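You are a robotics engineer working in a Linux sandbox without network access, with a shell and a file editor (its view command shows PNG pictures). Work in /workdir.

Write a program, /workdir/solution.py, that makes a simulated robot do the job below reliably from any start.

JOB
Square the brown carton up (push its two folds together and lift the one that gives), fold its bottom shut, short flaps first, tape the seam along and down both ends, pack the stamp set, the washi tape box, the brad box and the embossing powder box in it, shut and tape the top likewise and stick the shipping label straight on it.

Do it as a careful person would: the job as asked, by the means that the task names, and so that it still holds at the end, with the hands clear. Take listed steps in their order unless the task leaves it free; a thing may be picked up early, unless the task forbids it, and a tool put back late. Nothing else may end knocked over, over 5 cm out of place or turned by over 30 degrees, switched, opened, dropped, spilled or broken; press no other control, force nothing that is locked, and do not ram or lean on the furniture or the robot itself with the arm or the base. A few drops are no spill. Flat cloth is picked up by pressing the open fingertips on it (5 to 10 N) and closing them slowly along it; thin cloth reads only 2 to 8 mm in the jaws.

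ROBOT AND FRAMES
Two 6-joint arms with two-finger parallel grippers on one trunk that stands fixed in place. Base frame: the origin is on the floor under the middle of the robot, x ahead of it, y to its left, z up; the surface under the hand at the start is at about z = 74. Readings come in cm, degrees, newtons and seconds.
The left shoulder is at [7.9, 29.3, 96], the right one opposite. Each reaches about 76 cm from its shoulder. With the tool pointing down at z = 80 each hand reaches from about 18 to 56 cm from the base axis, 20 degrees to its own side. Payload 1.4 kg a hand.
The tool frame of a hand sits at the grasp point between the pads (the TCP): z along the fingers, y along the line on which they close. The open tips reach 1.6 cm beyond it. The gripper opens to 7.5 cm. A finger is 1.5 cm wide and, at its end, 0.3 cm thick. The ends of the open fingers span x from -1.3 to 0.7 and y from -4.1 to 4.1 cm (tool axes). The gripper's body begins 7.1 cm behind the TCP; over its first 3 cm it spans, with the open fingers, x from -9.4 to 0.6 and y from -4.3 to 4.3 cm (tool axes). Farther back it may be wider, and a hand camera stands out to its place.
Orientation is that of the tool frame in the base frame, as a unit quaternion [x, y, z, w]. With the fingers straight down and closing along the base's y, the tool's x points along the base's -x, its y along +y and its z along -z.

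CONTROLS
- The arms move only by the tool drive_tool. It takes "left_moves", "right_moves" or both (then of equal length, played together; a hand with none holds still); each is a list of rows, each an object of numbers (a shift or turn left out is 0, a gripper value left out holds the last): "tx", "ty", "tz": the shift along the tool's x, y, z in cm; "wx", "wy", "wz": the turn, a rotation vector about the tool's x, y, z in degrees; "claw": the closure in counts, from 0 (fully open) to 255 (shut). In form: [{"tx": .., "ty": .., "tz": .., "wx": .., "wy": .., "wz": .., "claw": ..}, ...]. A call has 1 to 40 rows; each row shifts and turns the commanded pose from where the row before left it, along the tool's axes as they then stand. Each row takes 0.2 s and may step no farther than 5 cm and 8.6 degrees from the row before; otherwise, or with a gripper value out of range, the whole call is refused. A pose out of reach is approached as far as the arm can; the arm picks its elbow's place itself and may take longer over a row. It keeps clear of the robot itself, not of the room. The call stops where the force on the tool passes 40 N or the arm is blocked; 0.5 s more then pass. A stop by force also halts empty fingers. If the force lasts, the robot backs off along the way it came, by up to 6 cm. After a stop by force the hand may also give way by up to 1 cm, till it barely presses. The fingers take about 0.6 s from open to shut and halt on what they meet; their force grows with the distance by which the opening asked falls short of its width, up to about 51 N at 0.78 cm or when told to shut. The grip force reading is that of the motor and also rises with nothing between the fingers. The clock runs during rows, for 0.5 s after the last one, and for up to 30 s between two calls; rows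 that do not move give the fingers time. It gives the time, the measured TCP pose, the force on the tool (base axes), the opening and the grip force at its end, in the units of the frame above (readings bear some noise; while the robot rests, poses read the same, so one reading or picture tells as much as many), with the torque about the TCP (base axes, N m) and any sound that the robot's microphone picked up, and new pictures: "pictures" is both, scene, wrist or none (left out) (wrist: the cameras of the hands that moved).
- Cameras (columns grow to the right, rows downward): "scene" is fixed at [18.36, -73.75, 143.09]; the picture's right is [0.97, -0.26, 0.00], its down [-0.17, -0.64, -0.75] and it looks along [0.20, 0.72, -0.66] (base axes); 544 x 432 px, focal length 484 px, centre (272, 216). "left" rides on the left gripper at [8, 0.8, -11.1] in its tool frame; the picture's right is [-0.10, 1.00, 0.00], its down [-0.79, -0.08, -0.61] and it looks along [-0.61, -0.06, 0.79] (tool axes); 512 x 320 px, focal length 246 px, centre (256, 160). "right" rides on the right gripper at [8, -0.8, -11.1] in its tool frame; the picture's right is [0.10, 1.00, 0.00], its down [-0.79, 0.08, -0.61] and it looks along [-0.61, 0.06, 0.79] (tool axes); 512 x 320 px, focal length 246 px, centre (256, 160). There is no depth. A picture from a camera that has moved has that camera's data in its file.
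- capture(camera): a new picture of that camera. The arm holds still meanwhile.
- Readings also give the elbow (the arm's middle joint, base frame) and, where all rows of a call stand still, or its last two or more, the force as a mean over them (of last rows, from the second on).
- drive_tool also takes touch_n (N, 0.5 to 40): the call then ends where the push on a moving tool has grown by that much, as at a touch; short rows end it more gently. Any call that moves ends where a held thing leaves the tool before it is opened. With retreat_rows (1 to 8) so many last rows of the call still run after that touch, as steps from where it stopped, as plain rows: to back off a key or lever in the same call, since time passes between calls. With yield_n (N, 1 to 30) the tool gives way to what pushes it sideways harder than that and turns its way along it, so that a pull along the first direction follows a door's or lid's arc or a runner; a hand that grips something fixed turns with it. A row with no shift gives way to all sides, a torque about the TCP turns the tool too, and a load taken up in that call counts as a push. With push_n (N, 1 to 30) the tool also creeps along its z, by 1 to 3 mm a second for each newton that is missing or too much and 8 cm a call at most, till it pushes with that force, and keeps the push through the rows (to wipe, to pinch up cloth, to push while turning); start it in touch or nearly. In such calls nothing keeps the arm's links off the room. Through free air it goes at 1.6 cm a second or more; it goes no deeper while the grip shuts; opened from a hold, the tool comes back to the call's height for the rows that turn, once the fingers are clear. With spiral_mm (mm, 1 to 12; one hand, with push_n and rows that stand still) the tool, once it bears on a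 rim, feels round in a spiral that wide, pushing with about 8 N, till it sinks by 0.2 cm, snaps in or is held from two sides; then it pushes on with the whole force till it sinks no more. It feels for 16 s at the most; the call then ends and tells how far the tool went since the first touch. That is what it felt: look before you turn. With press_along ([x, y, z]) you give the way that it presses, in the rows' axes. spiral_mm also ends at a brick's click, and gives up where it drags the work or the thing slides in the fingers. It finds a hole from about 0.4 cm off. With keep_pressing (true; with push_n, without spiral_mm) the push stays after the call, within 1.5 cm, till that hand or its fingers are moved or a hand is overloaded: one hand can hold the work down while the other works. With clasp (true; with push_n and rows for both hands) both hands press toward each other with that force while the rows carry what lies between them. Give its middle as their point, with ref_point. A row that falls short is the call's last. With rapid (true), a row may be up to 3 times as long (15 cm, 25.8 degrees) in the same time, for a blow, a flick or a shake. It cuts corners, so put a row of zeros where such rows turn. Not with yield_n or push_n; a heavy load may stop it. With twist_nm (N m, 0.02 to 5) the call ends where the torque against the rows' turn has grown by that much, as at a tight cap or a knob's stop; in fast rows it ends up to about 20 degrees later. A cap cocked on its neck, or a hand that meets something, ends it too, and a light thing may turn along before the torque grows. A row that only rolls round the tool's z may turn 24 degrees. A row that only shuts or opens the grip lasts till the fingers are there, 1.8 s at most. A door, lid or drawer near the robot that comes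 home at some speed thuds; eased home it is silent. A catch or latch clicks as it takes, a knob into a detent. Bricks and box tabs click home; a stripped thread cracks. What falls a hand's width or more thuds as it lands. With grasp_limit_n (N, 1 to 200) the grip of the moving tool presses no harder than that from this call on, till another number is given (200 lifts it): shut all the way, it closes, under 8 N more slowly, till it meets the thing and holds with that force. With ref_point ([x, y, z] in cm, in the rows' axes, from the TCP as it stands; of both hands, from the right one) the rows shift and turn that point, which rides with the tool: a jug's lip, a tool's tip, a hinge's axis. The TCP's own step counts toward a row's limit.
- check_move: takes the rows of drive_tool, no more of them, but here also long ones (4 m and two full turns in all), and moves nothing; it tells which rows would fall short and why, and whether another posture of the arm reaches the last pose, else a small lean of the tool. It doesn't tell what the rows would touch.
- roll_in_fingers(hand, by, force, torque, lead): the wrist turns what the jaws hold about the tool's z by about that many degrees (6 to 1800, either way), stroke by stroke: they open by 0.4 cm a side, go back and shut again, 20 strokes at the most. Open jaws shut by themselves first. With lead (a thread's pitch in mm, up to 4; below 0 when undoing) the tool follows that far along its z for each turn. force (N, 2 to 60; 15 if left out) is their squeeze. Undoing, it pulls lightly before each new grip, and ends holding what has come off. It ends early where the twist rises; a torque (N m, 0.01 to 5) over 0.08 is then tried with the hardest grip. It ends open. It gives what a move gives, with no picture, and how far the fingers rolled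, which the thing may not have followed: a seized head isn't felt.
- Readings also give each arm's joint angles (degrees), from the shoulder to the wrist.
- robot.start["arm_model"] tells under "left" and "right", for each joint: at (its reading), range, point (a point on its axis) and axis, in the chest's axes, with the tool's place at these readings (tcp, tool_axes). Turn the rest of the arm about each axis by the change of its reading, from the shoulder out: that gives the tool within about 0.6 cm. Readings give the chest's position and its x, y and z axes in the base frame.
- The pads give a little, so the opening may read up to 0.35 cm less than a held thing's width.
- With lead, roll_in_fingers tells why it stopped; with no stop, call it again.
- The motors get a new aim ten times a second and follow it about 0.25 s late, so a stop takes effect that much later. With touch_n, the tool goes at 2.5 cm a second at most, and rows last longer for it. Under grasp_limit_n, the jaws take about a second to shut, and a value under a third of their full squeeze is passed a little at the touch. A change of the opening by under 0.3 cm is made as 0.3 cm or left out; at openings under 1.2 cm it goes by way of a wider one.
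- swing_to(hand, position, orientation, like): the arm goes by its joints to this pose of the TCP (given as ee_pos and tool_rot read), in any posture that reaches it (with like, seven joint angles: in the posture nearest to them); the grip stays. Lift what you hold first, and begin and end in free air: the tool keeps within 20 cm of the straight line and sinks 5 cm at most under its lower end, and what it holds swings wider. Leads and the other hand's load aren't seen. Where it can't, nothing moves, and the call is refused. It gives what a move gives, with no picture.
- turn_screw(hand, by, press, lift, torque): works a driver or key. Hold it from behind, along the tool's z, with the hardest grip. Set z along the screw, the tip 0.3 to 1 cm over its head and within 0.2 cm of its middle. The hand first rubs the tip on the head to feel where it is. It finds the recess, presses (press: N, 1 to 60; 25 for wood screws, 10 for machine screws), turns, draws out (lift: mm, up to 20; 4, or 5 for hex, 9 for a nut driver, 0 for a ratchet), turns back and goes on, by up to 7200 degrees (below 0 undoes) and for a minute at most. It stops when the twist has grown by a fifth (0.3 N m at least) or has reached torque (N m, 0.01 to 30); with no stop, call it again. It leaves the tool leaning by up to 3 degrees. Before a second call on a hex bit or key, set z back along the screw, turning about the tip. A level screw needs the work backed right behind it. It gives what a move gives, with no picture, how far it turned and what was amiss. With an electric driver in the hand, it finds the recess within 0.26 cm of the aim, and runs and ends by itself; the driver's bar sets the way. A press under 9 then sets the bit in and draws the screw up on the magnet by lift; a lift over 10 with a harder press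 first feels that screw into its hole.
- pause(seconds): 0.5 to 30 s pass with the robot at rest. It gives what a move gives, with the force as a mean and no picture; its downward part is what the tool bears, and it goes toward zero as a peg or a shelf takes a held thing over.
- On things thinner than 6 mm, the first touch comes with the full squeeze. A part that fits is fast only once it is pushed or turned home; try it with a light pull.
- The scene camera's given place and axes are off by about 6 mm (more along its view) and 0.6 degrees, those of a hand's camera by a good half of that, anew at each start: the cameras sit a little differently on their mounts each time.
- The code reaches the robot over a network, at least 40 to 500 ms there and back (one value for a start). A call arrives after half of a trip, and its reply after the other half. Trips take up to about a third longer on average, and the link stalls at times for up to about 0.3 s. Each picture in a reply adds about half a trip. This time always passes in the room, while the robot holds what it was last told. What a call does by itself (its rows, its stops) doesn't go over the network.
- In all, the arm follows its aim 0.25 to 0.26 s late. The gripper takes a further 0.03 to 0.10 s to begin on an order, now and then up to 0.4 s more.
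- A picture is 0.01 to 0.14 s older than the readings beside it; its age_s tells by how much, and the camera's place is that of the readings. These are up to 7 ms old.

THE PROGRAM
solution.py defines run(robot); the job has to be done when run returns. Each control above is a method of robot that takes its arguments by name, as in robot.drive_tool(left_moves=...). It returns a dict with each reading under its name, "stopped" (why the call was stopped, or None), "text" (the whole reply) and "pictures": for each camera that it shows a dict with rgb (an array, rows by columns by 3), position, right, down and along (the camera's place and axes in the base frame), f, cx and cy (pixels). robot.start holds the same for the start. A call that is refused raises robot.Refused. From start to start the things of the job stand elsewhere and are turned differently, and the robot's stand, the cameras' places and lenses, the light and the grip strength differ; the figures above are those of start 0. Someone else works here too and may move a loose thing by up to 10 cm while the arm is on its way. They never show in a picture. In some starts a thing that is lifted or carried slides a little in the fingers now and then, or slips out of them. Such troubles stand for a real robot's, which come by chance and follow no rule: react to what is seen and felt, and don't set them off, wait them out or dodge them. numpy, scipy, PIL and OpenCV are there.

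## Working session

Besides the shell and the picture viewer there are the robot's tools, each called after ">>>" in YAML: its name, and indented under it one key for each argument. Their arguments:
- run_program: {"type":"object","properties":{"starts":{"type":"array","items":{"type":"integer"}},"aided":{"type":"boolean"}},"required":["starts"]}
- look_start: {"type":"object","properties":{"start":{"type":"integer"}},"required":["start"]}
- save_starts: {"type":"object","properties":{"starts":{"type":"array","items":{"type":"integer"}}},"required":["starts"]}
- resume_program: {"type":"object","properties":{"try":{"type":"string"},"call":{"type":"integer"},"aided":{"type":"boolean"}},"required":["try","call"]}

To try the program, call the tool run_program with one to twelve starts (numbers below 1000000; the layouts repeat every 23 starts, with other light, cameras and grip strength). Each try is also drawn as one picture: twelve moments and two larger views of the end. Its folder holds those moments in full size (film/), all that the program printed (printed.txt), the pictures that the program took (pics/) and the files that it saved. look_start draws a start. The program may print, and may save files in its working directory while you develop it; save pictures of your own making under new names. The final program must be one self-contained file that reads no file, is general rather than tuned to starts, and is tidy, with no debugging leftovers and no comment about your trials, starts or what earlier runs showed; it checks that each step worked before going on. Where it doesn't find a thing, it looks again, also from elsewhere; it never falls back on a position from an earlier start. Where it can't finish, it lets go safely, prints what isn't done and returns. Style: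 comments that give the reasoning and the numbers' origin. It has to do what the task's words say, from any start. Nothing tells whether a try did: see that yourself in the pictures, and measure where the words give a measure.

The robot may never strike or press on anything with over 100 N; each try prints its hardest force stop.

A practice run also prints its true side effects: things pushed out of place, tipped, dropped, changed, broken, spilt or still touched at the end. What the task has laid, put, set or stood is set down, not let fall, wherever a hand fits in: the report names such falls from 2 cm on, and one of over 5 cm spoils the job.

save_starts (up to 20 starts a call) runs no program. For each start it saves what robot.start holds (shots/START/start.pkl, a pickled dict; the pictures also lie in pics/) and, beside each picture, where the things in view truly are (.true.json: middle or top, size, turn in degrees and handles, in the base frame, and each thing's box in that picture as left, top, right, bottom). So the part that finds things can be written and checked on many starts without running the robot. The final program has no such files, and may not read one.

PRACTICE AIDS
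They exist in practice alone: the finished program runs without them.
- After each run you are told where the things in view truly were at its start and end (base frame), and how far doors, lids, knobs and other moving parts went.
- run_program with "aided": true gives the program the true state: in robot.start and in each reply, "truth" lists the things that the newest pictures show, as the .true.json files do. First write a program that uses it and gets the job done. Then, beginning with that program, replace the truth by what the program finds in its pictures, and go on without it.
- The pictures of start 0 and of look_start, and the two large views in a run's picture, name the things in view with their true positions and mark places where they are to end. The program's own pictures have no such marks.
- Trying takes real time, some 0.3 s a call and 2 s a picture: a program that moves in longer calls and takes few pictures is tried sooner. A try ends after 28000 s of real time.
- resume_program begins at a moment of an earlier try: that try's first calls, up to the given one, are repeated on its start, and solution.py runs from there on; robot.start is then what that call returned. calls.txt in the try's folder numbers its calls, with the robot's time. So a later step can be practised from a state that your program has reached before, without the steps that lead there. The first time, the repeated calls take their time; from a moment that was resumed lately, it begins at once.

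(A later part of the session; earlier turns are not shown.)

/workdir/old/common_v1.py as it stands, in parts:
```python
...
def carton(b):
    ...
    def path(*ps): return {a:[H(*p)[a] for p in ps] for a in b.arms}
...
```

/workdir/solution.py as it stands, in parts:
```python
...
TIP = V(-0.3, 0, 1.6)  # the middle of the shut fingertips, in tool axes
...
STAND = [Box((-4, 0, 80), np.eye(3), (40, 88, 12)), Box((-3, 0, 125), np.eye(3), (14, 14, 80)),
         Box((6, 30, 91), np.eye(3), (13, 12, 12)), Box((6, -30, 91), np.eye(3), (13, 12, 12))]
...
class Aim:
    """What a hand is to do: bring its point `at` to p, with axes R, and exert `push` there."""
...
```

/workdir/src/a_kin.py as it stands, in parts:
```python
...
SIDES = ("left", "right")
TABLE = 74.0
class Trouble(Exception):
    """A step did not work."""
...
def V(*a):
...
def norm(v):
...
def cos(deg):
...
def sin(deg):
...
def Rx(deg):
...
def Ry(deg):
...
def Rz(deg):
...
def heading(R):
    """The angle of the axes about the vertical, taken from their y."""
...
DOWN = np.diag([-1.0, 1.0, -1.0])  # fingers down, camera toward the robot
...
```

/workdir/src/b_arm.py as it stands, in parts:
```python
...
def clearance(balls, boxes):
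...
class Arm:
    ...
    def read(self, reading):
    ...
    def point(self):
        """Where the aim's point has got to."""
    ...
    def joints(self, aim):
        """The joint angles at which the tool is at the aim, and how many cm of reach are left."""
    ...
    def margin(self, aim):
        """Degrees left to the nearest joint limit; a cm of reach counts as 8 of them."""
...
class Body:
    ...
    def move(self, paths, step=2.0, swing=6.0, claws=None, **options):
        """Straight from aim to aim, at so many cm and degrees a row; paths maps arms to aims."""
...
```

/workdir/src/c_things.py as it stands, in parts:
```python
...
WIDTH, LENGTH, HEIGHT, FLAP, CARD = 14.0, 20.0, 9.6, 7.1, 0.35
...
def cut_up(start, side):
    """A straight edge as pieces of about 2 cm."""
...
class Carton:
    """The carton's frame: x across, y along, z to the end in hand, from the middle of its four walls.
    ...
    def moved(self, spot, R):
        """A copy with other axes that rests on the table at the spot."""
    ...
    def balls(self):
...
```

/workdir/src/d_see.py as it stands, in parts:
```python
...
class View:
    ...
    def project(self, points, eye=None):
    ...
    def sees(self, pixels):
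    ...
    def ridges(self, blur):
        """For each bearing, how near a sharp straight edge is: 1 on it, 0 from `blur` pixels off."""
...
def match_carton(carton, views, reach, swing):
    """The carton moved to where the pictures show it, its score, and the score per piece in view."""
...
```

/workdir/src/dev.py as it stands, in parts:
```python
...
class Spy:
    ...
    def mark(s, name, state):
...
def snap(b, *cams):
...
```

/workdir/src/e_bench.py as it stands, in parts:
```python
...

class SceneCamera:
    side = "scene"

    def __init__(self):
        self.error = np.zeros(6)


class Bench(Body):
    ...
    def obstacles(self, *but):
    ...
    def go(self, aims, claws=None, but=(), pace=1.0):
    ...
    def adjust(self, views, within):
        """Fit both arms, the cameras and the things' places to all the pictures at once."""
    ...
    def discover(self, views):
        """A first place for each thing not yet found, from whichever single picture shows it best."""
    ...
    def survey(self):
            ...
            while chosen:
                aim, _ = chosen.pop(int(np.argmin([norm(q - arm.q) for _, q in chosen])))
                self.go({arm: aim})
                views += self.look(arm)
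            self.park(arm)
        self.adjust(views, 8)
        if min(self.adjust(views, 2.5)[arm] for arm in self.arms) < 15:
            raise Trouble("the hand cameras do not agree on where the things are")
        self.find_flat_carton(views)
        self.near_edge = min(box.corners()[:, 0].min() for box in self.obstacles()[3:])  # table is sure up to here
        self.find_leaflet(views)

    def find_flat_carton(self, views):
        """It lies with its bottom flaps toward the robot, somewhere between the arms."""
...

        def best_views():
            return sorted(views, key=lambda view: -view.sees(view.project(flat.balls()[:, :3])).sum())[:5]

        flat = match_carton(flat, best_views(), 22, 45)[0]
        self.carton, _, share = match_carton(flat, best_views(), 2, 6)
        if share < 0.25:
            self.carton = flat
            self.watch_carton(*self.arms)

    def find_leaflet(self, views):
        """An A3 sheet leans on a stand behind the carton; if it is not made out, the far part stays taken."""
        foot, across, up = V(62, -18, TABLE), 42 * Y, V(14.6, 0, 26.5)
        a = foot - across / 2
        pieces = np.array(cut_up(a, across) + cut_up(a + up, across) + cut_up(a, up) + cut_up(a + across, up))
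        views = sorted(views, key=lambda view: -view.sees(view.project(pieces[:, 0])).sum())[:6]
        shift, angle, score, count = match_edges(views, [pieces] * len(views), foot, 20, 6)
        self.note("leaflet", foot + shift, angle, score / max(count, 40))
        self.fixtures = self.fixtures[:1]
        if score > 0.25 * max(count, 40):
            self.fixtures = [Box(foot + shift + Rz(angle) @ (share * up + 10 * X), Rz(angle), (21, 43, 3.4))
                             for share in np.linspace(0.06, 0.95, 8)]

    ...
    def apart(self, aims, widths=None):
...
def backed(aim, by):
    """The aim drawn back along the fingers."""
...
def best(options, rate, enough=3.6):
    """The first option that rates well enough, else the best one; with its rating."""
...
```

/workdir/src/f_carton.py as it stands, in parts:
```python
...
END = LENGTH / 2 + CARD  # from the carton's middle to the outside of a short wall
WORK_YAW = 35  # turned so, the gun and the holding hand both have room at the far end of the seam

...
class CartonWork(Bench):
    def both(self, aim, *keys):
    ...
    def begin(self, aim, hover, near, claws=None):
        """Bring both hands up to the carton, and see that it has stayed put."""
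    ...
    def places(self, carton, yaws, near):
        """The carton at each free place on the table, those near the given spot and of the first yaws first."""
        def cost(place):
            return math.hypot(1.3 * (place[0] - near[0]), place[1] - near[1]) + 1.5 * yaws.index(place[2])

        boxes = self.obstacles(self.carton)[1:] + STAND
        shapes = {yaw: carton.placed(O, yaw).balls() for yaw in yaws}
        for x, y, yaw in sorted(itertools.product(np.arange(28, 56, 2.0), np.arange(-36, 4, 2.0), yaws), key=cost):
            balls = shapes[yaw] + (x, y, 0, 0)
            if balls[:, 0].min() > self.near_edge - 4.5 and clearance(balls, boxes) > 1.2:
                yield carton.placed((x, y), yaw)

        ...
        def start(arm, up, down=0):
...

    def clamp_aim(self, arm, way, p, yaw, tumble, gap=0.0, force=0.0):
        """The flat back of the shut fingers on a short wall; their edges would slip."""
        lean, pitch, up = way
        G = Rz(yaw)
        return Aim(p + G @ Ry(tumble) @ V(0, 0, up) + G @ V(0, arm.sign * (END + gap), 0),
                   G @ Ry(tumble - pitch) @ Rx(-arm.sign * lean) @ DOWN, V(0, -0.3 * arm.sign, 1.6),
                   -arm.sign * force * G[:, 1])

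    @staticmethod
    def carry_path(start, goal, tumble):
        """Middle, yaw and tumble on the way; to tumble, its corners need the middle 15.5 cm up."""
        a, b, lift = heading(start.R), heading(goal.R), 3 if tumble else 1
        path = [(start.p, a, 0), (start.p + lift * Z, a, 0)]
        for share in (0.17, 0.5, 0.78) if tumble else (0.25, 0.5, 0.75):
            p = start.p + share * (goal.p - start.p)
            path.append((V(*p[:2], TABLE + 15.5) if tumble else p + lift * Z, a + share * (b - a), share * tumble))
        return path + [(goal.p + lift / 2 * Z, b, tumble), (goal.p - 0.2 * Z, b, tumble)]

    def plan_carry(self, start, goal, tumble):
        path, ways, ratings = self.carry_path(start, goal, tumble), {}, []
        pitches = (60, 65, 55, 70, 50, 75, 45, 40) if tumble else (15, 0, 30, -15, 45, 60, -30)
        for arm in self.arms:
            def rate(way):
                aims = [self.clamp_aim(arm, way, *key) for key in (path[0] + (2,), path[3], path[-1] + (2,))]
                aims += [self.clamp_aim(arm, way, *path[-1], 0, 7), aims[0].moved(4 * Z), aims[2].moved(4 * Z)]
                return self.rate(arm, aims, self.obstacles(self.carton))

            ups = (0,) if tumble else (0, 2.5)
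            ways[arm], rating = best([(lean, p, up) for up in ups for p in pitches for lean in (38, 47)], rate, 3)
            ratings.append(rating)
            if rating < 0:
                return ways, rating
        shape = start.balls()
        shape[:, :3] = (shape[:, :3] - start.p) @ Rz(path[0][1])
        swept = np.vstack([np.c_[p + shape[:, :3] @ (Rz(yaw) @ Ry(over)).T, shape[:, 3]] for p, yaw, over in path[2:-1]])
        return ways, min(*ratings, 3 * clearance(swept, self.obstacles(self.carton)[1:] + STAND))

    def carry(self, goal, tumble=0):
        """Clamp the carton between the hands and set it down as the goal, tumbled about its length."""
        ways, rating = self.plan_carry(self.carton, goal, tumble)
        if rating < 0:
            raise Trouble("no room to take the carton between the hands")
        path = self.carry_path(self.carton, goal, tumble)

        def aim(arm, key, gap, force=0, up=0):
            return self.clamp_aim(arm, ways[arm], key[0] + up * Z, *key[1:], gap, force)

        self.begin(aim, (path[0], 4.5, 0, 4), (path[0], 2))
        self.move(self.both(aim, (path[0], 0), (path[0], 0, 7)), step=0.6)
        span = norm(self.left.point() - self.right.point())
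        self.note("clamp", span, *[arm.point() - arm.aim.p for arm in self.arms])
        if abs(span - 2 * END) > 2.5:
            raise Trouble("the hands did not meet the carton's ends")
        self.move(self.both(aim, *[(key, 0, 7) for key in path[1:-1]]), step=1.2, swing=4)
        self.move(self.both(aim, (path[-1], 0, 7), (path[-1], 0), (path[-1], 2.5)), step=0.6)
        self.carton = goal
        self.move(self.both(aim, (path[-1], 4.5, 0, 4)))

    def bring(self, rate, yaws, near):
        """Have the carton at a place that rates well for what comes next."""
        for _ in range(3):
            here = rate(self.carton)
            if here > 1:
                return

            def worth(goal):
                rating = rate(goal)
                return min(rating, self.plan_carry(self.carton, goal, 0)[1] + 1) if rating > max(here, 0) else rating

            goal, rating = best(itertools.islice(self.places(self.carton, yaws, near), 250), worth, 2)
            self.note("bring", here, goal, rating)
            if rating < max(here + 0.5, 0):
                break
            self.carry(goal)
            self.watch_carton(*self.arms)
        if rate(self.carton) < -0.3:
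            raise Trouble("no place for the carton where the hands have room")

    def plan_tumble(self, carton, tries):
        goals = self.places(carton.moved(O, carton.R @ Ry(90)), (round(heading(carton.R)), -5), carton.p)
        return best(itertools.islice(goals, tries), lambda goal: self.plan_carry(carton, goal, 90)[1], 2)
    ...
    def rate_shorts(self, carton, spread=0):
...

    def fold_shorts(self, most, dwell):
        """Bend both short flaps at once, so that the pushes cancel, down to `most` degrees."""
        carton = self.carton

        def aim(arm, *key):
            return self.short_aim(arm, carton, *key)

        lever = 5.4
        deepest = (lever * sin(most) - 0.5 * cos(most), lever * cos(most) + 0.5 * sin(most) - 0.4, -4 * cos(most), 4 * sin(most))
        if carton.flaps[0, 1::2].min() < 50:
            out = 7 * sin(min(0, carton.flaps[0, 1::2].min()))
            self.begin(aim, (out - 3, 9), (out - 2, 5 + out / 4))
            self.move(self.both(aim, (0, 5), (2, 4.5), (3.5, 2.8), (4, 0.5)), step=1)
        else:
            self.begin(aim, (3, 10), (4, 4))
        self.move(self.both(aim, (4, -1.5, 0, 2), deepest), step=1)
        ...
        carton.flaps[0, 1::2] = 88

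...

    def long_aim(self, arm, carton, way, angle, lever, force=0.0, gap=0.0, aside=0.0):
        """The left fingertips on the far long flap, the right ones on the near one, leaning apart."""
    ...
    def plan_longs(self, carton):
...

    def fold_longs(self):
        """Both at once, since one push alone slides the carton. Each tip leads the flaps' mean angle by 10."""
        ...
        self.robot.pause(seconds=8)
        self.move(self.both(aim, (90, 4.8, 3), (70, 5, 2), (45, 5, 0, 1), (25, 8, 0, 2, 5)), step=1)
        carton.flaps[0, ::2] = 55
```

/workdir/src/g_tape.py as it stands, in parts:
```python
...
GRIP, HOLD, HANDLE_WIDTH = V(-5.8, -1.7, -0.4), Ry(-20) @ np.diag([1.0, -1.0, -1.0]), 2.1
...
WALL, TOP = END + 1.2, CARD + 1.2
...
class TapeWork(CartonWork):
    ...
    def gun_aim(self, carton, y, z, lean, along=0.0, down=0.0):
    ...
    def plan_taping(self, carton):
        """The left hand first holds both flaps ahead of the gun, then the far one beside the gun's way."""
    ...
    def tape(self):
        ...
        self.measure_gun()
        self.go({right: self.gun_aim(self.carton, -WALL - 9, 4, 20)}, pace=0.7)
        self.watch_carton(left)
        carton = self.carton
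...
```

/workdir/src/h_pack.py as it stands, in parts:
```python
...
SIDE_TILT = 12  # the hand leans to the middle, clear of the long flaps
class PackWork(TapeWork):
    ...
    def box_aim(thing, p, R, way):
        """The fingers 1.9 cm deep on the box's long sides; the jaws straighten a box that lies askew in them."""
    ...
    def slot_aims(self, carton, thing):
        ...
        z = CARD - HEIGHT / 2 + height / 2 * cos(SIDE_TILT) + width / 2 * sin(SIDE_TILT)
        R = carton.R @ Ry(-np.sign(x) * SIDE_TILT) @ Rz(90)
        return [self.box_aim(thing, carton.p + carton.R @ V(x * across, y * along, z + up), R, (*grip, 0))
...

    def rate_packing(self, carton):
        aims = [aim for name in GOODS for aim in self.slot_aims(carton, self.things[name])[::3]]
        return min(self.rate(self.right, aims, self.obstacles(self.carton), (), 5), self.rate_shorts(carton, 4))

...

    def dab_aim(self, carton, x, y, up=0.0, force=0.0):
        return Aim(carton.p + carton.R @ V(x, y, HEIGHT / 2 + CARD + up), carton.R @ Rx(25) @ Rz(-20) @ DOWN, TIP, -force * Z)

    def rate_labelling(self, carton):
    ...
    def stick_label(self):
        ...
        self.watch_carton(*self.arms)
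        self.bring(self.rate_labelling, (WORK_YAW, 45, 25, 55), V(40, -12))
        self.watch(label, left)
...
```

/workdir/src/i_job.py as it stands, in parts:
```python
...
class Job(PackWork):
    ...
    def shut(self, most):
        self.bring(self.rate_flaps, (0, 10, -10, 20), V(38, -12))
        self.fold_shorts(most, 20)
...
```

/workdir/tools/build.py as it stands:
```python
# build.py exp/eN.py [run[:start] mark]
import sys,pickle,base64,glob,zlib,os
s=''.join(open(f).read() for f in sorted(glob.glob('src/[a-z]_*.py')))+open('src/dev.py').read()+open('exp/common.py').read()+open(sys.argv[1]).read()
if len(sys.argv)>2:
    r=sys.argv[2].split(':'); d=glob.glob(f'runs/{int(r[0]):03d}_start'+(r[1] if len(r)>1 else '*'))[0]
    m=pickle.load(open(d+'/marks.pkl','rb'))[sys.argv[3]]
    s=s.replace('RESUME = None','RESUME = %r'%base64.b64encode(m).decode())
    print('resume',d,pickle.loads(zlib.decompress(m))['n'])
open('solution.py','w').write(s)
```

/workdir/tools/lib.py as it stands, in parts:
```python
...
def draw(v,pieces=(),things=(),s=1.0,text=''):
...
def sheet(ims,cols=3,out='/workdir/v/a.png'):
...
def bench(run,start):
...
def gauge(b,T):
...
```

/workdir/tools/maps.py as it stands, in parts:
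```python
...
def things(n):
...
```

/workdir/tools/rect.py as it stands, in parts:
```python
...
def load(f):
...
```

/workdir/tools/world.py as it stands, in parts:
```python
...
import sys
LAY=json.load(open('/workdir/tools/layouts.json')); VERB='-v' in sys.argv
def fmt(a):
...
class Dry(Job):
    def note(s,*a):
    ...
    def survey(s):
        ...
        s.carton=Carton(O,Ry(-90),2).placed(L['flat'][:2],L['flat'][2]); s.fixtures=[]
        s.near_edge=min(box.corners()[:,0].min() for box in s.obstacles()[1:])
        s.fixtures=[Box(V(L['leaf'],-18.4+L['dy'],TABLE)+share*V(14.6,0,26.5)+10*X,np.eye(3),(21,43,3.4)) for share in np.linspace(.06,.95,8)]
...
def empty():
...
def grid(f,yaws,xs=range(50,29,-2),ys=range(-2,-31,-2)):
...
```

```bash
cd /workdir && cat > /tmp/t2.py <<'E'
import sys; sys.argv=['x','13']
__name__='w'
exec(open('/workdir/tools/world.py').read())
b=empty()
def st(x,y,a,R=np.eye(3)): return Carton(O,R).moved((x,y),Rz(a)@R)
def tumble(x,y,a,leans,ups):
    s=st(x,y,a,Ry(-90)); g=st(x,y,a); path=b.carry_path(s,g,90); out=[]
    for arm in b.arms:
        def rate(way):
            aims = [b.clamp_aim(arm, way, *key) for key in (path[0] + (2,), path[3], path[-1] + (2,),path[-1]+(0,7))]
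            return b.rate(arm,aims,[b.table])
        w,r=best([(l,p,u) for u in ups for l in leans for p in (80,70,90,60)],rate,3); out.append(r)
        if r<0: break
    return min(out)
for leans,ups in (((38,47),(2,)),((38,47),(3.5,)),((28,38,47,58),(2,3.5))):
    print(leans,ups); grid(lambda x,y,a:tumble(x,y,a,leans,ups),(-15,-5,5,15,25,35),range(50,29,-4))
def carry(x,y,a,R,leans,ps):
    s=st(x,y,a,R); out=[]
    for arm in b.arms:
        def rate(way): return b.rate(arm,[b.clamp_aim(arm, way, s.p,a,0,*k) for k in ((2,),(0,7))],[b.table])
        w,r=best([(l,p,0) for l in leans for p in ps],rate,3); out.append(r)
    return min(out)
for R in (Ry(-90),np.eye(3)):
    print('carry'); grid(lambda x,y,a:carry(x,y,a,R,(38,47,58),(15,0,30,45,60)),(-15,-5,5,15,25,35),range(50,29,-4))
print('shorts'); grid(lambda x,y,a:b.rate_shorts(st(x,y,a)),(-15,-5,5,15,25,35),range(46,29,-4))
print('longs'); grid(lambda x,y,a:b.plan_longs(st(x,y,a))[1],(-15,-5,5,15,25,35),range(46,29,-4))
E
time python /tmp/t2.py
```

```text
(38, 47) (2,)
   yaw -15          yaw -5           yaw 5            yaw 15           yaw 25           yaw 35           y -2 .. -30
50 ...............  ...............  ...............  ...............  ...............  ...............
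46 ...............  ...............  ...............  ...............  ...............  ...............
42 ...............  122222.........  ...............  ...............  ...............  ...............
38 ...............  233222222......  3222...........  ...............  ...............  ...............
34 ...............  ...01112210....  00122222.......  ...............  ...............  ...............
30 ...............  ...............  ...............  ...............  ...............  ...............
(38, 47) (3.5,)
   yaw -15          yaw -5           yaw 5            yaw 15           yaw 25           yaw 35           y -2 .. -30
50 ...............  ...............  ...............  ...............  ...............  ...............
46 ...............  ...............  ...............  ...............  ...............  ...............
42 ...............  ....1..1.......  .11............  ...............  ...............  ...............
38 ...............  332223212121...  22..1121.......  ...............  ...............  ...............
34 ...............  ...0110221221..  0012222121.....  ...............  ...............  ...............
30 ...............  ...............  ...............  ...............  ...............  ...............
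(28, 38, 47, 58) (2, 3.5)
   yaw -15          yaw -5           yaw 5            yaw 15           yaw 25           yaw 35           y -2 .. -30
50 ...............  ...............  ...............  ...............  ...............  ...............
46 ...............  ...............  ...............  ...............  ...............  ...............
42 ...............  2233221111.....  111............  ...............  ...............  ...............
38 11111211.......  33333322212120.  32221121210....  ...............  ...............  ...............
34 ........11.....  222333222122111  2232222221220..  ...............  ...............  ...............
30 ..............0  .....1........1  .............1.  ...............  ...............  ...............
carry
   yaw -15          yaw -5           yaw 5            yaw 15           yaw 25           yaw 35           y -2 .. -30
50 444434444443444  444444444434443  444444444444434  444443444444444  44444334444442.  444434443......
46 444444444344444  444444444444434  444444444444433  444444444334443  333334444434442  44333444433....
42 444444444444344  444444444444444  444444444444444  444444444443344  444444433443333  334444433432...
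38 444444444444444  444444444444444  444444444444444  444444444444434  333333333333333  4444433443332..
34 444444444444433  444444444444444  444444444444444  444444444444433  444444444443333  44444444333332.
30 432222222334444  444444444444434  444444444444444  444444444444443  444444444444333  12222222222222.
carry
   yaw -15          yaw -5           yaw 5            yaw 15           yaw 25           yaw 35           y -2 .. -30
50 333444444434444  444444444344433  444444444434444  333344444443443  4443344444343..  443344442......
46 444444443444434  444444444444344  444444444444344  444444433444344  44444444344342.  3444444343.....
42 444444444444444  444444444444444  444444444444434  444444444334434  44444334433433.  44444334432....
38 444444444444443  444444444444444  444444444444433  444444444433433  44444443343332.  443344433332...
34 444444444444444  444444444444444  444444444444443  444444444443333  444444443343322  444443343332...
30 432222222334444  433333333444444  444444444444443  444444444444333  444444444333322  344444433332...
shorts
   yaw -15          yaw -5           yaw 5            yaw 15           yaw 25           yaw 35           y -2 .. -30
46 2..............  33.............  433............  3332...........  2332...........  .222...........
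42 4432...........  44432..........  444332.........  444432.........  444432.........  344432.........
38 444433.........  4444432........  4444433........  44444432.......  44444432.......  44444332.......
34 44444432.......  44444443.......  444444432......  444444432......  444444432......  444444332......
30 444444433......  4444444432.....  4444444432.....  4433333332.....  0000000122.....  ......221......
longs
   yaw -15          yaw -5           yaw 5            yaw 15           yaw 25           yaw 35           y -2 .. -30
46 ...............  ...............  ...............  ...............  ...............  3332...........
42 ...............  ...............  ...............  ...............  3432...........  33332..........
38 ...............  ...............  ...............  4332...........  34444332.......  43432..........
34 ...............  ...............  432............  4444433........  44444332.......  443432.........
30 ...............  332............  4444332........  4444344332.....  44444332.......  444332.........
real	0m22.797s
user	0m22.878s
sys	0m0.067s
```

```bash
cd /workdir && cat > /tmp/t2.py <<'E'
import sys; sys.argv=['x','13']
__name__='w'
exec(open('/workdir/tools/world.py').read())
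b=empty()
def st(x,y,a,R=np.eye(3)): return Carton(O,R).moved((x,y),Rz(a)@R)
x,y,a=44,-20,5
s=st(x,y,a,Ry(-90)); g=st(x,y,a); path=b.carry_path(s,g,90)
for arm in b.arms:
  for way in ((38,80,3.5),(38,65,0)):
    for key in (path[0] + (2,), path[3], path[-1] + (2,),path[-1]+(0,7)):
        aim=b.clamp_aim(arm,way,*key); q,sp=arm.joints(aim); print(arm.side,way,np.round(q),round(sp,1),round(arm.margin(aim)),round(b.rate(arm,[aim],[b.table]),1))
c=st(42,-18,20)
for arm in b.arms:
    for key in ((0, 9.5, 0, 3), (0, 6, 5), (45, 5.3, 6), (90, 4.8, 7)):
        aim=b.long_aim(arm,c,(20,40),*key); q,sp=arm.joints(aim); print(arm.side,key,np.round(q),round(sp,1),round(arm.margin(aim)))
E
time python /tmp/t2.py
```

```text
left (38, 80, 3.5) [ 50.  40. 132. -74. 107.   9.] 25.1 14 3.5
left (38, 80, 3.5) [40. 29. 93.  8. 83. 36.] 12.0 80 4.0
left (38, 80, 3.5) [29. 63. 45. 55. 54. 43.] 2.0 13 3.8
left (38, 80, 3.5) [31. 67. 36. 59. 55. 45.] 1.0 5 2.5
left (38, 65, 0) [ 47.  39. 128. -57. 101.  20.] 23.5 31 3.3
left (38, 65, 0) [39. 34. 88. 18. 75. 42.] 10.6 70 4.0
left (38, 65, 0) [29. 68. 39. 67. 46. 45.] 1.2 6 2.7
left (38, 65, 0) [31. 75. 26. 72. 46. 47.] 0.3 -1 -12.8
right (38, 80, 3.5) [-29.  31. 143. -60.  19. -17.] 29.6 17 3.5
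right (38, 80, 3.5) [-17.  25.  94.  45.  42. -28.] 12.0 40 4.0
right (38, 80, 3.5) [-14.  79.  14. 110.  58. -23.] -2.1 -22 -34.5
right (38, 80, 3.5) [-12.  79.  14. 109.  57. -20.] -1.4 -24 -36.0
right (38, 65, 0) [-27.  30. 134. -24.  26. -31.] 25.8 24 3.3
right (38, 65, 0) [-17.  33.  86.  60.  48. -28.] 9.8 28 4.0
right (38, 65, 0) [-14.  83.  14. 119.  62. -20.] -2.8 -31 -43.5
right (38, 65, 0) [-12.  83.  14. 119.  61. -18.] -2.1 -33 -45.4
left (0, 9.5, 0, 3) [ 36.  64.  14.  75.  55. -18.] -9.0 -75
left (0, 6, 5) [ 38.  66.  14.  71.  56. -15.] -5.9 -50
left (45, 5.3, 6) [ 41.  67.  14.  68.  58. -12.] -3.1 -28
left (90, 4.8, 7) [ 43.  70.  14.  64.  58. -11.] -1.0 -22
right (0, 9.5, 0, 3) [  -3.   -8.  108.   81.   46. -120.] 16.5 -2
right (0, 6, 5) [  -0.   -3.  111.   70.   46. -117.] 17.5 0
right (45, 5.3, 6) [   2.    5.  107.   63.   46. -113.] 16.3 4
right (90, 4.8, 7) [   3.   10.  111.   54.   46. -112.] 17.4 6
real	0m0.565s
user	0m0.665s
sys	0m0.059s
```

```bash
cd /workdir && python - <<'E'
s=open('src/f_carton.py').read()
a=s.index('    def clamp_aim('); b=s.index('    def bring(')
s=s[:a]+'''    @staticmethod
    def clamp_aim(arm, way, p, yaw, tumble, gap=0.0, force=0.0, down=0.0):
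        """The flat back of the shut fingers on a short wall; their edges would slip."""
        lean, pitch, up = way
        G = Rz(yaw)
        return Aim(p + G @ Ry(tumble) @ V(0, 0, up) + G @ V(0, arm.sign * (END + gap), 0),
                   G @ Ry(min(tumble, WRIST_TURN) - pitch) @ Rx(-arm.sign * lean) @ DOWN, V(0, -0.3 * arm.sign, 1.6),
                   -arm.sign * force * G[:, 1] - down * Z)

    @staticmethod
    def carry_path(start, goal, tumble):
        """Middle, yaw and tumble on the way. To tumble, its corners need the middle 15.5 cm up."""
        a, b = heading(start.R), heading(goal.R)
        if not tumble:
            return [(start.p + share * (goal.p - start.p) + up * Z, a + share * (b - a), 0)
                    for share, up in ((0, 0), (0, 1), (0.33, 1), (0.67, 1), (1, 1), (1, 0.4), (1, 0))]
        corners = (goal.corners() - goal.p) @ Rz(b)
        edge = corners[np.argmin(corners @ Ry(WRIST_TURN - 90)[2])]
        landing = [(goal.p + Rz(b) @ (edge - Ry(angle - 90) @ edge), b, angle) for angle in (WRIST_TURN, 80, 90)]
        return [(start.p, a, 0), (start.p + 3 * Z, a, 0)] + [
            (V(*(start.p + share * (landing[0][0] - start.p))[:2], TABLE + 15.5), a + share * (b - a), share * WRIST_TURN)
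            for share in (0.2, 0.6, 1)] + landing

    def plan_carry(self, start, goal, tumble):
        path, boxes, ways, ratings = self.carry_path(start, goal, tumble), self.obstacles(self.carton), {}, []
        shape = start.balls()
        shape[:, :3] = (shape[:, :3] - start.p) @ Rz(path[0][1])
        swept = np.vstack([np.c_[p + shape[:, :3] @ (Rz(yaw) @ Ry(over)).T, shape[:, 3]] for p, yaw, over in path[2:-1]])
        ratings.append(4 * clearance(swept, boxes[1:] + STAND))
        pitches = (65, 55, 75, 45, 85) if tumble else (15, 0, 30, 45, -15, 60)
        for arm in self.arms:
            def rate(way):
                aims = [self.clamp_aim(arm, way, *key) for key in (path[-1] + (0, 7), path[0] + (2,), path[4], path[-1] + (2,))]
                return self.rate(arm, aims + [backed(aims[1], 5), backed(aims[3], 5)], boxes)

            if min(ratings) < 0:
                break
            ways[arm], rating = best([(lean, p, up) for up in (0, 2.5) for lean in (38, 47, 30, 56) for p in pitches], rate, 2.6)
            ratings.append(rating)
        return ways, min(ratings)

    def carry(self, goal, tumble=0):
        """Clamp the carton between the hands and set it down as the goal, tumbled about its length."""
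        ways, rating = self.plan_carry(self.carton, goal, tumble)
        if len(ways) < 2 or rating < -0.5:
            raise Trouble("no room to take the carton between the hands")
        path = self.carry_path(self.carton, goal, tumble)

        def aim(arm, key, gap, force=0, down=0, back=0):
            aim = self.clamp_aim(arm, ways[arm], *key, gap, force, down)
            return backed(aim, back) if back else aim

        self.begin(aim, (path[0], 2, 0, 0, 5), (path[0], 2))
        self.move(self.both(aim, (path[0], 0), (path[0], 0, 7)), step=0.6)
        span = norm(self.left.point() - self.right.point())
        self.note("clamp", span, list(ways.values()), *[arm.point() - arm.aim.p for arm in self.arms])
        if abs(span - 2 * END) > 2.5:
            raise Trouble("the hands did not meet the carton's ends")
        self.move(self.both(aim, *[(key, 0, 7) for key in path[1:-2]]), step=1.2, swing=4)
        self.note("carried")
        self.move(self.both(aim, (path[-2], 0, 7, 1), (path[-1], 0, 7, 1.5), (path[-1], 0), (path[-1], 2.5)), step=0.6)
        self.carton = goal
        self.move(self.both(aim, (path[-1], 2.5, 0, 0, 5)))

'''+s[b:]
s=s.replace('''WORK_YAW = 35 ''','''WRIST_TURN = 70  # of a quarter turn the hands make so much; the table does the rest as the carton lands on an edge
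WORK_YAW = 35 ''')
a=s.index('    @staticmethod\n    def short_aim('); b=s.index('    def fold_shorts(')
s=s[:a]+'''    @staticmethod
    def short_aim(arm, carton, inward, up, out=0.0, down=0.0):
        """A fingertip so far in from a short wall and above the rim.

        The left hand, which has far to reach, leans over the wall with the straight edge of its fingers.
        The right one stands upright across the carton; only high up can it lean, and there it must.
        """
        G, high = carton.R, np.clip((up + 1) / 6, 0, 1.5)
        if arm is arm.side or arm.sign > 0:
            x, R = -1.2, Rx(-np.clip(45 + 5 * up, 24, 45)) @ Rz(-90)
        else:
            x, R = -2.8, Ry(-22 * high) @ Rx(2 + 10 * high)
        return Aim(carton.p + G @ V(x, arm.sign * (LENGTH / 2 - inward), HEIGHT / 2 + up), G @ R @ DOWN,
                   V(0.2, 0, 1.6), G @ V(0, arm.sign * out, -down))

    def rate_shorts(self, carton, spread=0):
        keys = ((-3 - spread, 9), (-2 - spread, 5), (3.5, 2.8), (4, 0.5), (2.4, -4.5))
        return min(self.rate(arm, [self.short_aim(arm, carton, *key) for key in keys], self.obstacles(self.carton))
                   for arm in self.arms)

'''.replace('arm is arm.side or ','')+s[b:]
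a=s.index('    def long_aim('); b=s.index('    def fold_longs(')
s=s[:a]+'''    @staticmethod
    def long_aim(arm, carton, way, angle, lever, force=0.0, gap=0.0):
        """The left fingertips on the far long flap, the right ones on the near one, leaning apart."""
        y, out, along, roll = way
        G, s = carton.R, arm.sign
        normal, reach = G @ V(s * cos(angle), 0, sin(angle)), G @ V(-s * sin(angle), 0, cos(angle))
        hinge = carton.p + G @ V(s * WIDTH / 2, y, HEIGHT / 2)
        return Aim(hinge + lever * reach + (0.5 + gap) * normal, G @ Rx(-s * along) @ Ry(s * out) @ Rz(-s * roll) @ DOWN,
                   V(0.4, 0, 1.6), -force * (normal + 0.14 * cos(angle) * reach))

    def plan_longs(self, carton):
        """Both push at the same place along the seam, or the carton would spin."""
        keys = ((0, 9.5, 0, 3), (0, 6, 5), (45, 5.3, 6), (90, 4.8, 7))
        options = {self.left: [(out, along, roll) for along in (40, 52, 62) for out, roll in ((15, 90), (8, 50), (0, 0))],
                   self.right: [(15, along, roll) for roll in (90, 75, 60) for along in (40, 32, 50)]}

        def plan(y):
            ways, ratings = {}, []
            for arm in self.arms:
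                def rate(way):
                    aims = [self.long_aim(arm, carton, way, *key) for key in keys]
                    return self.rate(arm, aims, self.obstacles(self.carton))

                ways[arm], rating = best([(y, *option) for option in options[arm]], rate, 2.6)
                ratings.append(rating)
            gap = self.apart({arm: self.long_aim(arm, carton, ways[arm], 90, 4.8) for arm in self.arms})
            return ways, min(*ratings, 2 * (gap - 1))

        return best(map(plan, (0, 3, 5.5)), lambda plan: plan[1], 2.2)[0]

'''+s[b:]
s=s.replace('(45, 5, 0, 1), (25, 8, 0, 2, 5))','(45, 5, 0, 1), (25, 9, 0, 3))').replace('if balls[:, 0].min() > self.near_edge - 4.5 and','if x > self.near_edge + 8 + abs(yaw) / 15 and')
open('src/f_carton.py','w').write(s)
s=open('src/h_pack.py').read()
a=s.index('        R = carton.R @ Ry(-np.sign(x)'); b=s.index('    def rate_packing')
s=s[:a]+'''        tilt = np.sign(x) * SIDE_TILT
        return [self.box_aim(thing, carton.p + carton.R @ V(x * across, y * along, z + up), carton.R @ Ry(-lean) @ Rz(90), (*grip, 0))
                for across, along, up, lean in ((0.3, 0.7, 17.5, 25), (0.5, 0.85, 10, 6), (1, 1, 3.5, tilt), (1, 1, 0, tilt))]

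'''+s[b:]
s=s.replace("self.things[name])[::3]]","self.things[name])]")
open('src/h_pack.py','w').write(s)
E
cat > /tmp/t2.py <<'E'
import sys; sys.argv=['x','13']
__name__='w'
exec(open('/workdir/tools/world.py').read())
b=empty()
def st(x,y,a,R=np.eye(3),fl=0):
    c=Carton(O,R); c.flaps[1]=fl; return c.moved((x,y),Rz(a)@R)
Y6=(-15,-5,5,15,25,35); XS=range(46,29,-4)
print('T1'); grid(lambda x,y,a:b.plan_carry(st(x,y,a,Ry(-90)),st(x,y,a),90)[1],Y6,XS)
print('shorts'); grid(lambda x,y,a:b.rate_shorts(st(x,y,a)),Y6,XS)
print('longs'); grid(lambda x,y,a:b.plan_longs(st(x,y,a))[1],Y6,XS)
print('pack'); grid(lambda x,y,a:b.rate_packing(st(x,y,a,fl=90)),Y6,XS)
print('tape1'); grid(lambda x,y,a:b.plan_taping(st(x,y,a))[1],(15,25,35,45),range(50,33,-4))
print('tape2'); grid(lambda x,y,a:b.plan_taping(st(x,y,a,fl=90))[1],(15,25,35,45),range(50,33,-4))
print('label'); grid(lambda x,y,a:b.rate_labelling(st(x,y,a,fl=90)),(15,25,35,45),range(50,33,-4))
E
export OMP_NUM_THREADS=1 OPENBLAS_NUM_THREADS=1;time python /tmp/t2.py
```

```text
T1
   yaw -15          yaw -5           yaw 5            yaw 15           yaw 25           yaw 35           y -2 .. -30
46 ...............  222223232221...  3332322........  ...............  ...............  ...............
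42 222322111......  33322322232322.  3222332322.....  32222..........  ...............  ...............
38 000000.110..20.  322233322222222  2222222333221..  000000000......  ...............  ...............
34 ...............  ....01.......22  ............0..  ...............  ...............  ...............
30 ...............  ...............  ...............  ...............  ...............  ...............
shorts
   yaw -15          yaw -5           yaw 5            yaw 15           yaw 25           yaw 35           y -2 .. -30
46 ...............  3334442........  44444443.......  334444443......  2333344442.....  ..2233322......
42 ...2222........  444444443......  4444444443.....  44444444442....  44444444443....  33444443332....
38 2233344442.....  44444444442....  444444444442...  444444444443...  444444444444...  444444444332...
34 334444444442...  444444444444...  4444444444443..  4444444444444..  4444444444433..  4444444443322..
30 3444444444442..  44444444444442.  44444444444443.  44444444444433.  44444444443332.  3444444443322..
longs
   yaw -15          yaw -5           yaw 5            yaw 15           yaw 25           yaw 35           y -2 .. -30
46 ...............  ...............  ...............  4443243232.....  4444333222222..  333222202......
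42 ...............  ...............  33323222.......  44433444323232.  3333343222222..  0333022300.....
38 ...............  2222...........  443344432332...  333344443222222  032333332210...  00000000.......
34 ...............  4334443322.....  333244434432222  03233332332222.  0000002030.....  00000000.......
30 4344322........  3334443443222..  43233334433222.  000003333230...  0000000000.....  00000000.......
pack
   yaw -15          yaw -5           yaw 5            yaw 15           yaw 25           yaw 35           y -2 .. -30
46 ...0111........  ...01111.......  ..01111111.....  ..11111111.....  .0111111111....  .1111111111....
42 .01111111......  0111111111.....  01111111111....  111111111111...  111111111111...  111111111110...
38 01111111111....  111111111111...  1111111111111..  1111111111111..  1111111111111..  111111111111...
34 010.........1..  11111111111111.  11111111111111.  11111111111111.  11111111111111.  ..11111111110..
30 010............  1..............  111111111111111  111111111111111  ...111111111111  ...............
tape1
   yaw 15           yaw 25           yaw 35           yaw 45           y -2 .. -30
50 ...............  .........1132..  .0023233443....  243322.........
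46 ...............  ......011222232  .0222344434422.  2233334432.....
42 ............001  .....1222233434  000112222334433  ...........0...
38 ..........00122  ....01112223243  ...............  ...............
34 ........0122222  ...............  ...............  ...............
tape2
   yaw 15           yaw 25           yaw 35           yaw 45           y -2 .. -30
50 ...............  .......01123212  .123234444443..  444444432......
46 ...............  .....0122232332  022244444443443  222334444432...
42 .............11  ....02322344444  001111222222222  ...........00..
38 .........022333  ...001111111111  ...............  ...............
34 .........111111  ...............  ...............  ...............
label
   yaw 15           yaw 25           yaw 35           yaw 45           y -2 .. -30
50 ...............  ...............  ...............  ...............
46 ...............  ...............  ...............  ...............
42 ....2222.......  ...............  ...............  ...............
38 ...223333222...  2222222........  ...............  ...............
34 .2233344333222.  23333333222....  111111.........  ...............
real	1m23.476s
user	1m23.239s
sys	0m0.108s
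```

```bash
cd /workdir && python - <<'E'
s=open('src/h_pack.py').read()
s=s.replace('''    def dab_aim(self, carton, x, y, up=0.0, force=0.0):
        return Aim(carton.p + carton.R @ V(x, y, HEIGHT / 2 + CARD + up), carton.R @ Rx(25) @ Rz(-20) @ DOWN, TIP, -force * Z)
''','''    @staticmethod
    def dab_aim(carton, x, y, up=0.0, force=0.0):
        return Aim(carton.p + carton.R @ V(x, y, HEIGHT / 2 + CARD + up), carton.R @ Ry(-28) @ Rx(10) @ DOWN, TIP, -force * Z)
''')
s=s.replace("self.rate(self.right, aims, self.obstacles(self.carton), (), 5)","self.rate(self.right, aims, self.obstacles(self.carton)[1:], (), 5)")
s=s.replace("(WORK_YAW, 45, 25, 55), V(40, -12))","(25, 15, 35), V(40, -14))")
open('src/h_pack.py','w').write(s)
s=open('src/i_job.py').read()
s=s.replace("(0, 10, -10, 20), V(38, -12)","(15, 25, 5), V(41, -14)")
open('src/i_job.py','w').write(s)
E
cat > /tmp/t.py <<'E'
exec(open('/workdir/tools/lib.py').read())
W=[]
for run,st in ((62,13),(63,2),(63,4),(63,17)):
    b,vs,T=bench(run,st); b.discover(vs[:8])
    for w in (9,4,2.5): r=b.adjust(vs,w)
    g,a=gauge(b,T); nearest=min(box.corners()[:, 0].min() for box in b.obstacles()[1:])
    xs, ys = np.arange(nearest-12, nearest, 0.2), np.arange(-40, 10, 2.0)
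    lines = np.array([[[(x, y, TABLE), (x, y + 2, TABLE)] for y in ys] for x in xs]).reshape(-1, len(ys), 2, 3)
    views = sorted(vs, key=lambda view: -view.sees(view.project(lines[:, :, 0])).sum())[:8]
    S=np.array([view.along(view.ridges(4), lines)[0].sum(1) for view in views])
    print(st,round(nearest,1),[(v.cam[0],round(v.eye[0][0]),round(xs[s.argmax()],1),round(s.max())) for v,s in zip(views,S)], xs[S.sum(0).argmax()],S.sum(0).max())
    if st==4: W=[draw(v,lines[S.sum(0).argmax()],s=.7) for v in views]
sheet(W,4)
E
python /tmp/t.py | sed 's/np.float64//g'
```

```text
13 24.9 [('l', 30, (13.7), 19), ('r', 41, (21.1), 11), ('l', 50, (20.7), 11), ('l', 27, (21.1), 10), ('s', 6, (21.1), 19), ('r', 22, (21.1), 9), ('r', 51, (21.1), 8), ('l', 40, (21.1), 9)] 21.125468126725096 91.61568627450981
2 19.1 [('l', 24, (10.7), 18), ('l', 35, (10.9), 15), ('r', 26, (12.9), 12), ('r', 36, (11.9), 11), ('r', 30, (13.5), 13), ('l', 25, (11.3), 11), ('r', 22, (13.9), 10), ('l', 11, (7.1), 0)] 15.93451075088651 47.69803921568628
4 41.4 [('r', 20, (34.4), 15), ('s', 27, (31.6), 12), ('s', 27, (31.6), 12), ('r', 30, (31.8), 12), ('r', 43, (35.2), 7), ('r', 28, (31.2), 11), ('l', 26, (35.2), 8), ('r', 35, (35.4), 10)] 35.238656290812315 70.07058823529412
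17 38.6 [('s', -16, (32.0), 19), ('s', -16, (32.0), 20), ('r', 45, (32.0), 15), ('r', 27, (32.0), 16), ('r', 37, (32.0), 12), ('r', 29, (32.0), 14), ('r', 21, (31.8), 10), ('r', 35, (32.0), 8)] 32.02080518822069 106.45490196078433
```

View /workdir/v/a.png

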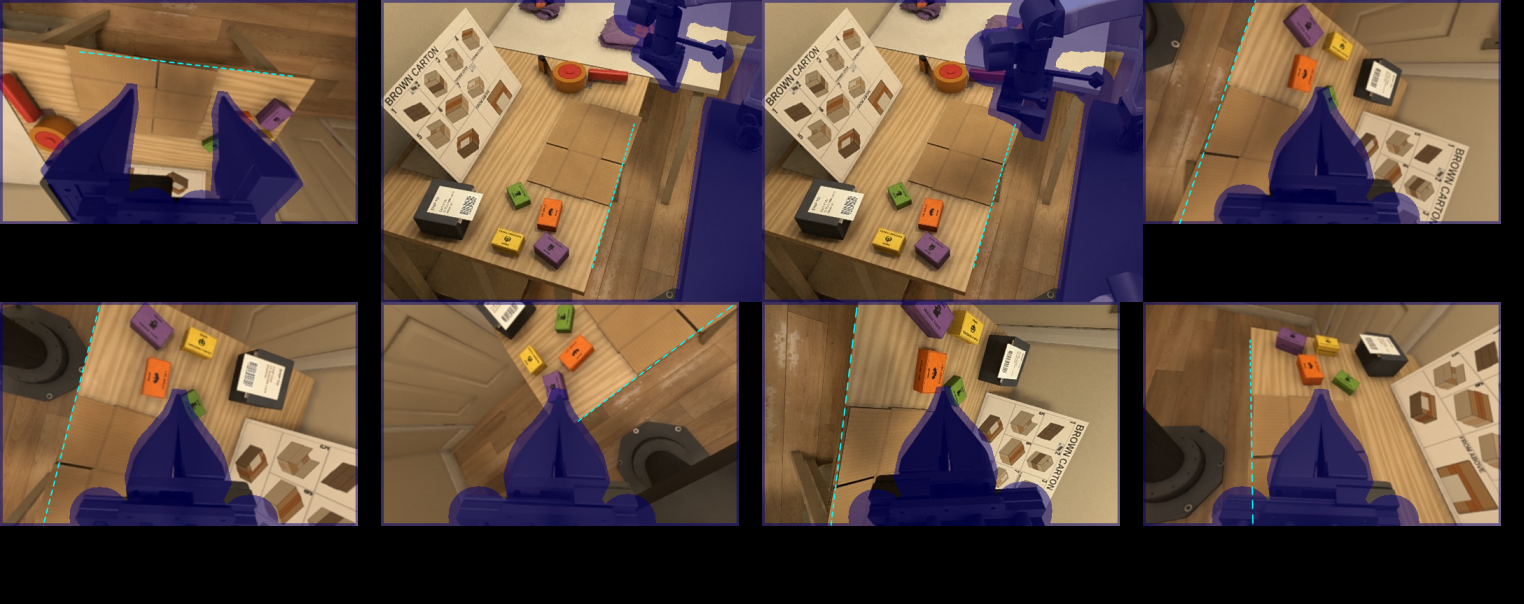

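```bash
cd /workdir && python - <<'E'
s=open('src/e_bench.py').read()
s=s.replace('''        self.find_flat_carton(views)
        self.near_edge = min(box.corners()[:, 0].min() for box in self.obstacles()[3:])  # table is sure up to here
''','''        self.find_near_edge(views)
        self.find_flat_carton(views)
''')
s=s.replace('''    def find_leaflet(''','''    def find_near_edge(self, views):
        """The table's edge is the strongest line across, short of all that stands on it."""
        nearest = min(box.corners()[:, 0].min() for thing in self.things.values() for box in thing.boxes())
        xs = np.arange(nearest - 12, nearest, 0.2)
        lines = np.array([cut_up(V(x, -40, TABLE), 52 * Y) for x in xs])
        scores = sum(view.along(view.ridges(4), lines)[0].sum(1) for view in showing(views, lines[:, :, 0], 8))
        self.near_edge = xs[np.argmax(scores)] if scores.max() > 30 else nearest - 1

    def find_leaflet(''')
s=s.replace('''
        def best_views():
            return sorted(views, key=lambda view: -view.sees(view.project(flat.balls()[:, :3])).sum())[:5]

        flat = match_carton(flat, best_views(), 22, 45)[0]
        self.carton, _, share = match_carton(flat, best_views(), 2, 6)
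''','''        flat = match_carton(flat, showing(views, flat.balls()[:, :3], 5), 22, 45)[0]
        self.carton, _, share = match_carton(flat, showing(views, flat.balls()[:, :3], 5), 2, 6)
''')
s=s.replace('''sorted(views, key=lambda view: -view.sees(view.project(pieces[:, 0])).sum())[:6]''','showing(views, pieces[:, 0], 6)')
s=s.replace('''class SceneCamera:''','''def showing(views, points, count):
    """So many of the views, those that have the most of the points in them."""
    return sorted(views, key=lambda view: -view.sees(view.project(points)).sum())[:count]


class SceneCamera:''')
open('src/e_bench.py','w').write(s)
import json
L=json.load(open('tools/layouts.json'))
for n,dx in {4:20,6:5,9:15,10:15,16:10,20:15,21:15}.items(): L[str(n)]['dx']=dx; L[str(n)]['leaf']=56.5+dx
json.dump(L,open('tools/layouts.json','w'))
s=open('tools/world.py').read()
s=s.replace("s.near_edge=min(box.corners()[:,0].min() for box in s.obstacles()[1:])","s.near_edge=16+L['dx']")
open('tools/world.py','w').write(s)
E
export OMP_NUM_THREADS=1 OPENBLAS_NUM_THREADS=1; time SHOW=x python tools/world.py all | cut -c1-420
```

```text
0 ok 37s calls 371 rows 3650 pics 124 | drag C(38,-18,-10) | !!margin right 0.0 tape.go.travel | !!margin right 0.0 go.tape.move | packed 17s | shut2 9s
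1 BAD 13s calls 179 rows 1848 pics 78 | !!margin right 0.0 tape.go.travel | !!margin right 0.0 go.tape.move | FAIL packed: the stamp set is out of reach ['pack_all', 'pack', 'relay']
2 ok 27s calls 368 rows 3576 pics 124 | drag C(32,-18,0) | !!margin right 0.0 tape.go.travel | !!margin right 0.0 go.tape.move | !!room 0.3 pick.seize.move | packed 12s
3 BAD 1s calls 12 rows 81 pics 4 | FAIL square: no room at the carton's folds ['square_up', 'square']
4 ok 23s calls 358 rows 3730 pics 116 | !!margin right 0.0 tape.go.travel | !!margin right 0.0 go.tape.move | !!room -2.3 seize.go.travel | !!room -3.1 pick.seize.move | !!room -2.7 pick.seize.move | !!room -2.7 relay.pick.seize | !!room -3.3 relay.pick.move | !!room -3.7 relay.go.travel | !!room -3.1 pack.relay.move | !!room -2.0 pack.relay.move | !!room -2.0 pack.relay.let_go | !!room -3.6 relay.let_go.move | packe
5 BAD 12s calls 160 rows 1681 pics 68 | drag C(36,-28,-0) | !!margin right 0.0 tape.go.travel | !!margin right 0.0 go.tape.move | FAIL packed: the stamp set is out of reach ['pack_all', 'pack', 'relay']
6 ok 30s calls 350 rows 3466 pics 119 | drag C(36,-16,0) | !!margin right 0.0 tape.go.travel | !!margin right 0.0 go.tape.move | packed 10s | shut2 9s
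7 BAD 11s calls 153 rows 1581 pics 63 | !!margin right 0.0 tape.go.travel | !!margin right 0.0 go.tape.move | FAIL packed: the stamp set is out of reach ['pack_all', 'pack', 'relay']
8 BAD 12s calls 171 rows 1802 pics 73 | !!margin right 0.0 tape.go.travel | !!margin right 0.0 go.tape.move | FAIL packed: the stamp set is out of reach ['pack_all', 'pack', 'relay']
9 BAD 11s calls 169 rows 1763 pics 73 | !!margin right 0.0 tape.go.travel | !!margin right 0.0 go.tape.move | FAIL packed: no free way for the right arm ['pack_all', 'pack', 'watch', 'peer', 'go', 'travel']
10 ok 31s calls 373 rows 3648 pics 124 | !!margin right 0.0 tape.go.travel | !!margin right 0.0 go.tape.move | packed 12s
11 BAD 14s calls 185 rows 1923 pics 73 | !!margin right 0.0 tape.go.travel | !!margin right 0.0 go.tape.move | FAIL packed: the washi tape box is out of reach ['pack_all', 'pack', 'relay']
12 ok 36s calls 363 rows 3668 pics 124 | !!margin right 0.0 tape.go.travel | !!margin right 0.0 go.tape.move | !!room 0.3 relay.go.travel | packed 15s | shut2 9s
13 ok 32s calls 354 rows 3431 pics 114 | !!margin right 0.0 tape.go.travel | !!margin right 0.0 go.tape.move | packed 14s | shut2 9s
14 BAD 12s calls 161 rows 1675 pics 68 | !!margin right 0.0 tape.go.travel | !!margin right 0.0 go.tape.move | FAIL packed: the stamp set is out of reach ['pack_all', 'pack', 'relay']
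15 BAD 16s calls 210 rows 2135 pics 78 | !!margin right 0.0 tape.go.travel | !!margin right 0.0 go.tape.move | FAIL packed: the brad box is out of reach ['pack_all', 'pack', 'relay']
16 BAD 19s calls 218 rows 2191 pics 83 | !!margin right 0.0 tape.go.travel | !!margin right 0.0 go.tape.move | FAIL packed: the brad box is out of reach ['pack_all', 'pack', 'relay']
17 ok 33s calls 373 rows 3691 pics 124 | !!margin right 0.0 tape.go.travel | !!margin right 0.0 go.tape.move | packed 14s
18 BAD 12s calls 169 rows 1713 pics 72 | !!margin right 0.0 tape.go.travel | !!margin right 0.0 go.tape.move | FAIL packed: no free way for the right arm ['pack_all', 'pack', 'watch', 'peer', 'go', 'travel']
19 BAD 11s calls 159 rows 1633 pics 68 | drag C(38,-24,-0) | !!margin right 0.0 tape.go.travel | !!margin right 0.0 go.tape.move | FAIL packed: the stamp set is out of reach ['pack_all', 'pack', 'relay']
20 ok 30s calls 365 rows 3597 pics 119 | !!margin right 0.0 tape.go.travel | !!margin right 0.0 go.tape.move | packed 12s
21 ok 28s calls 358 rows 3581 pics 115 | !!margin right 0.0 tape.go.travel | !!margin right 0.0 go.tape.move | packed 11s
22 BAD 16s calls 210 rows 2088 pics 78 | !!margin right 0.0 tape.go.travel | !!margin right 0.0 go.tape.move | FAIL packed: the brad box is out of reach ['pack_all', 'pack', 'relay']
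real	4m1.765s
user	7m45.172s
sys	0m0.161s
```

```bash
cd /workdir && python - <<'E'
s=open('src/g_tape.py').read()
s=s.replace('''        self.go({right: self.gun_aim(self.carton, -WALL - 9, 4, 20)}, pace=0.7)
''','''        waiting = [self.gun_aim(self.carton, -WALL - gap, z, 20) for z in (-3, -6) for gap in (7, 5, 3.5)]
        self.go({right: best(waiting, lambda aim: self.rate(right, [aim], self.obstacles(), (), HANDLE_WIDTH), 2.5)[0]}, pace=0.7)
''')
open('src/g_tape.py','w').write(s)
E
cat > exp/common.py <<'E'

def fmt(a):
    if isinstance(a,Carton): return 'C(%.1f,%.1f,%.1f s%.0f)'%(*a.p[:2],heading(a.R),a.shear)
    if isinstance(a,Thing): return a.name[:5]
    if isinstance(a,(float,np.floating)): return '%.2g'%a if abs(a)<1 else '%.1f'%a
    if isinstance(a,np.ndarray): return '['+' '.join('%.1f'%x for x in a.ravel())+']'
    if isinstance(a,(tuple,list)): return '('+' '.join(map(fmt,a))+')'
    return str(a)
def truth_line(b):
    T=b.robot.truth
    if 'brown carton left wall' not in T or 'brown carton right wall' not in T: return ''
    l,r=[V(*T['brown carton %s wall'%s]['centre']) for s in SIDES]; y=(l-r)*np.sign((l-r)[1]); m=(l+r)/2
    A=lambda n:'%.0f'%T['brown carton '+n]['now'] if 'brown carton '+n in T else '?'
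    return 'true(%.1f,%.1f,%.1f,%.1f) s%s'%(*m,np.degrees(np.arctan2(-y[0],y[1])),A('right wall'))+''.join(' %s:'%e[0]+'/'.join(A('%s %s flap'%(w,e)) for w in ('left','right','front','back')) for e in ('bottom','top'))
class Dev(Job):
    def note(s,tag,*a):
        extra=''
        if tag in ('lift','up','over','carried','shorts','flat') and FILM: snap(s,'scene','left')
        if tag in ('watch','shear','lift','up','over','carried','shorts','flat'): extra=truth_line(s)
        if tag=='gun':
            t=s.robot.truth.get('red tape gun'); G=a[1]; a=(a[0],)+a[2:]
            if t: extra='centre off %s handle off %s'%(fmt(G.T@(V(*t['centre'])-a[0])),fmt(G.T@(V(*t['handles'][0])-a[0])-V(-9.34,-1.7,0)))
        print('#%d'%s.robot.n,tag,*map(fmt,a),extra)
FILM=True
def begin(spy):
    b=Dev(spy); b.done=0; return b
def steps(b,last=None):
    for name,step in b.steps()[b.done:]:
        t=time.time(); step(); b.done+=1; b.robot.mark(name,b); print('   real %.0f s'%(time.time()-t))
        if name==last: break
E
cat > exp/e21.py <<'E'
def main(b):
    steps(b,'taped1')
E
python tools/build.py exp/e21.py && python -c "import solution"
```

```text
(no output)
```

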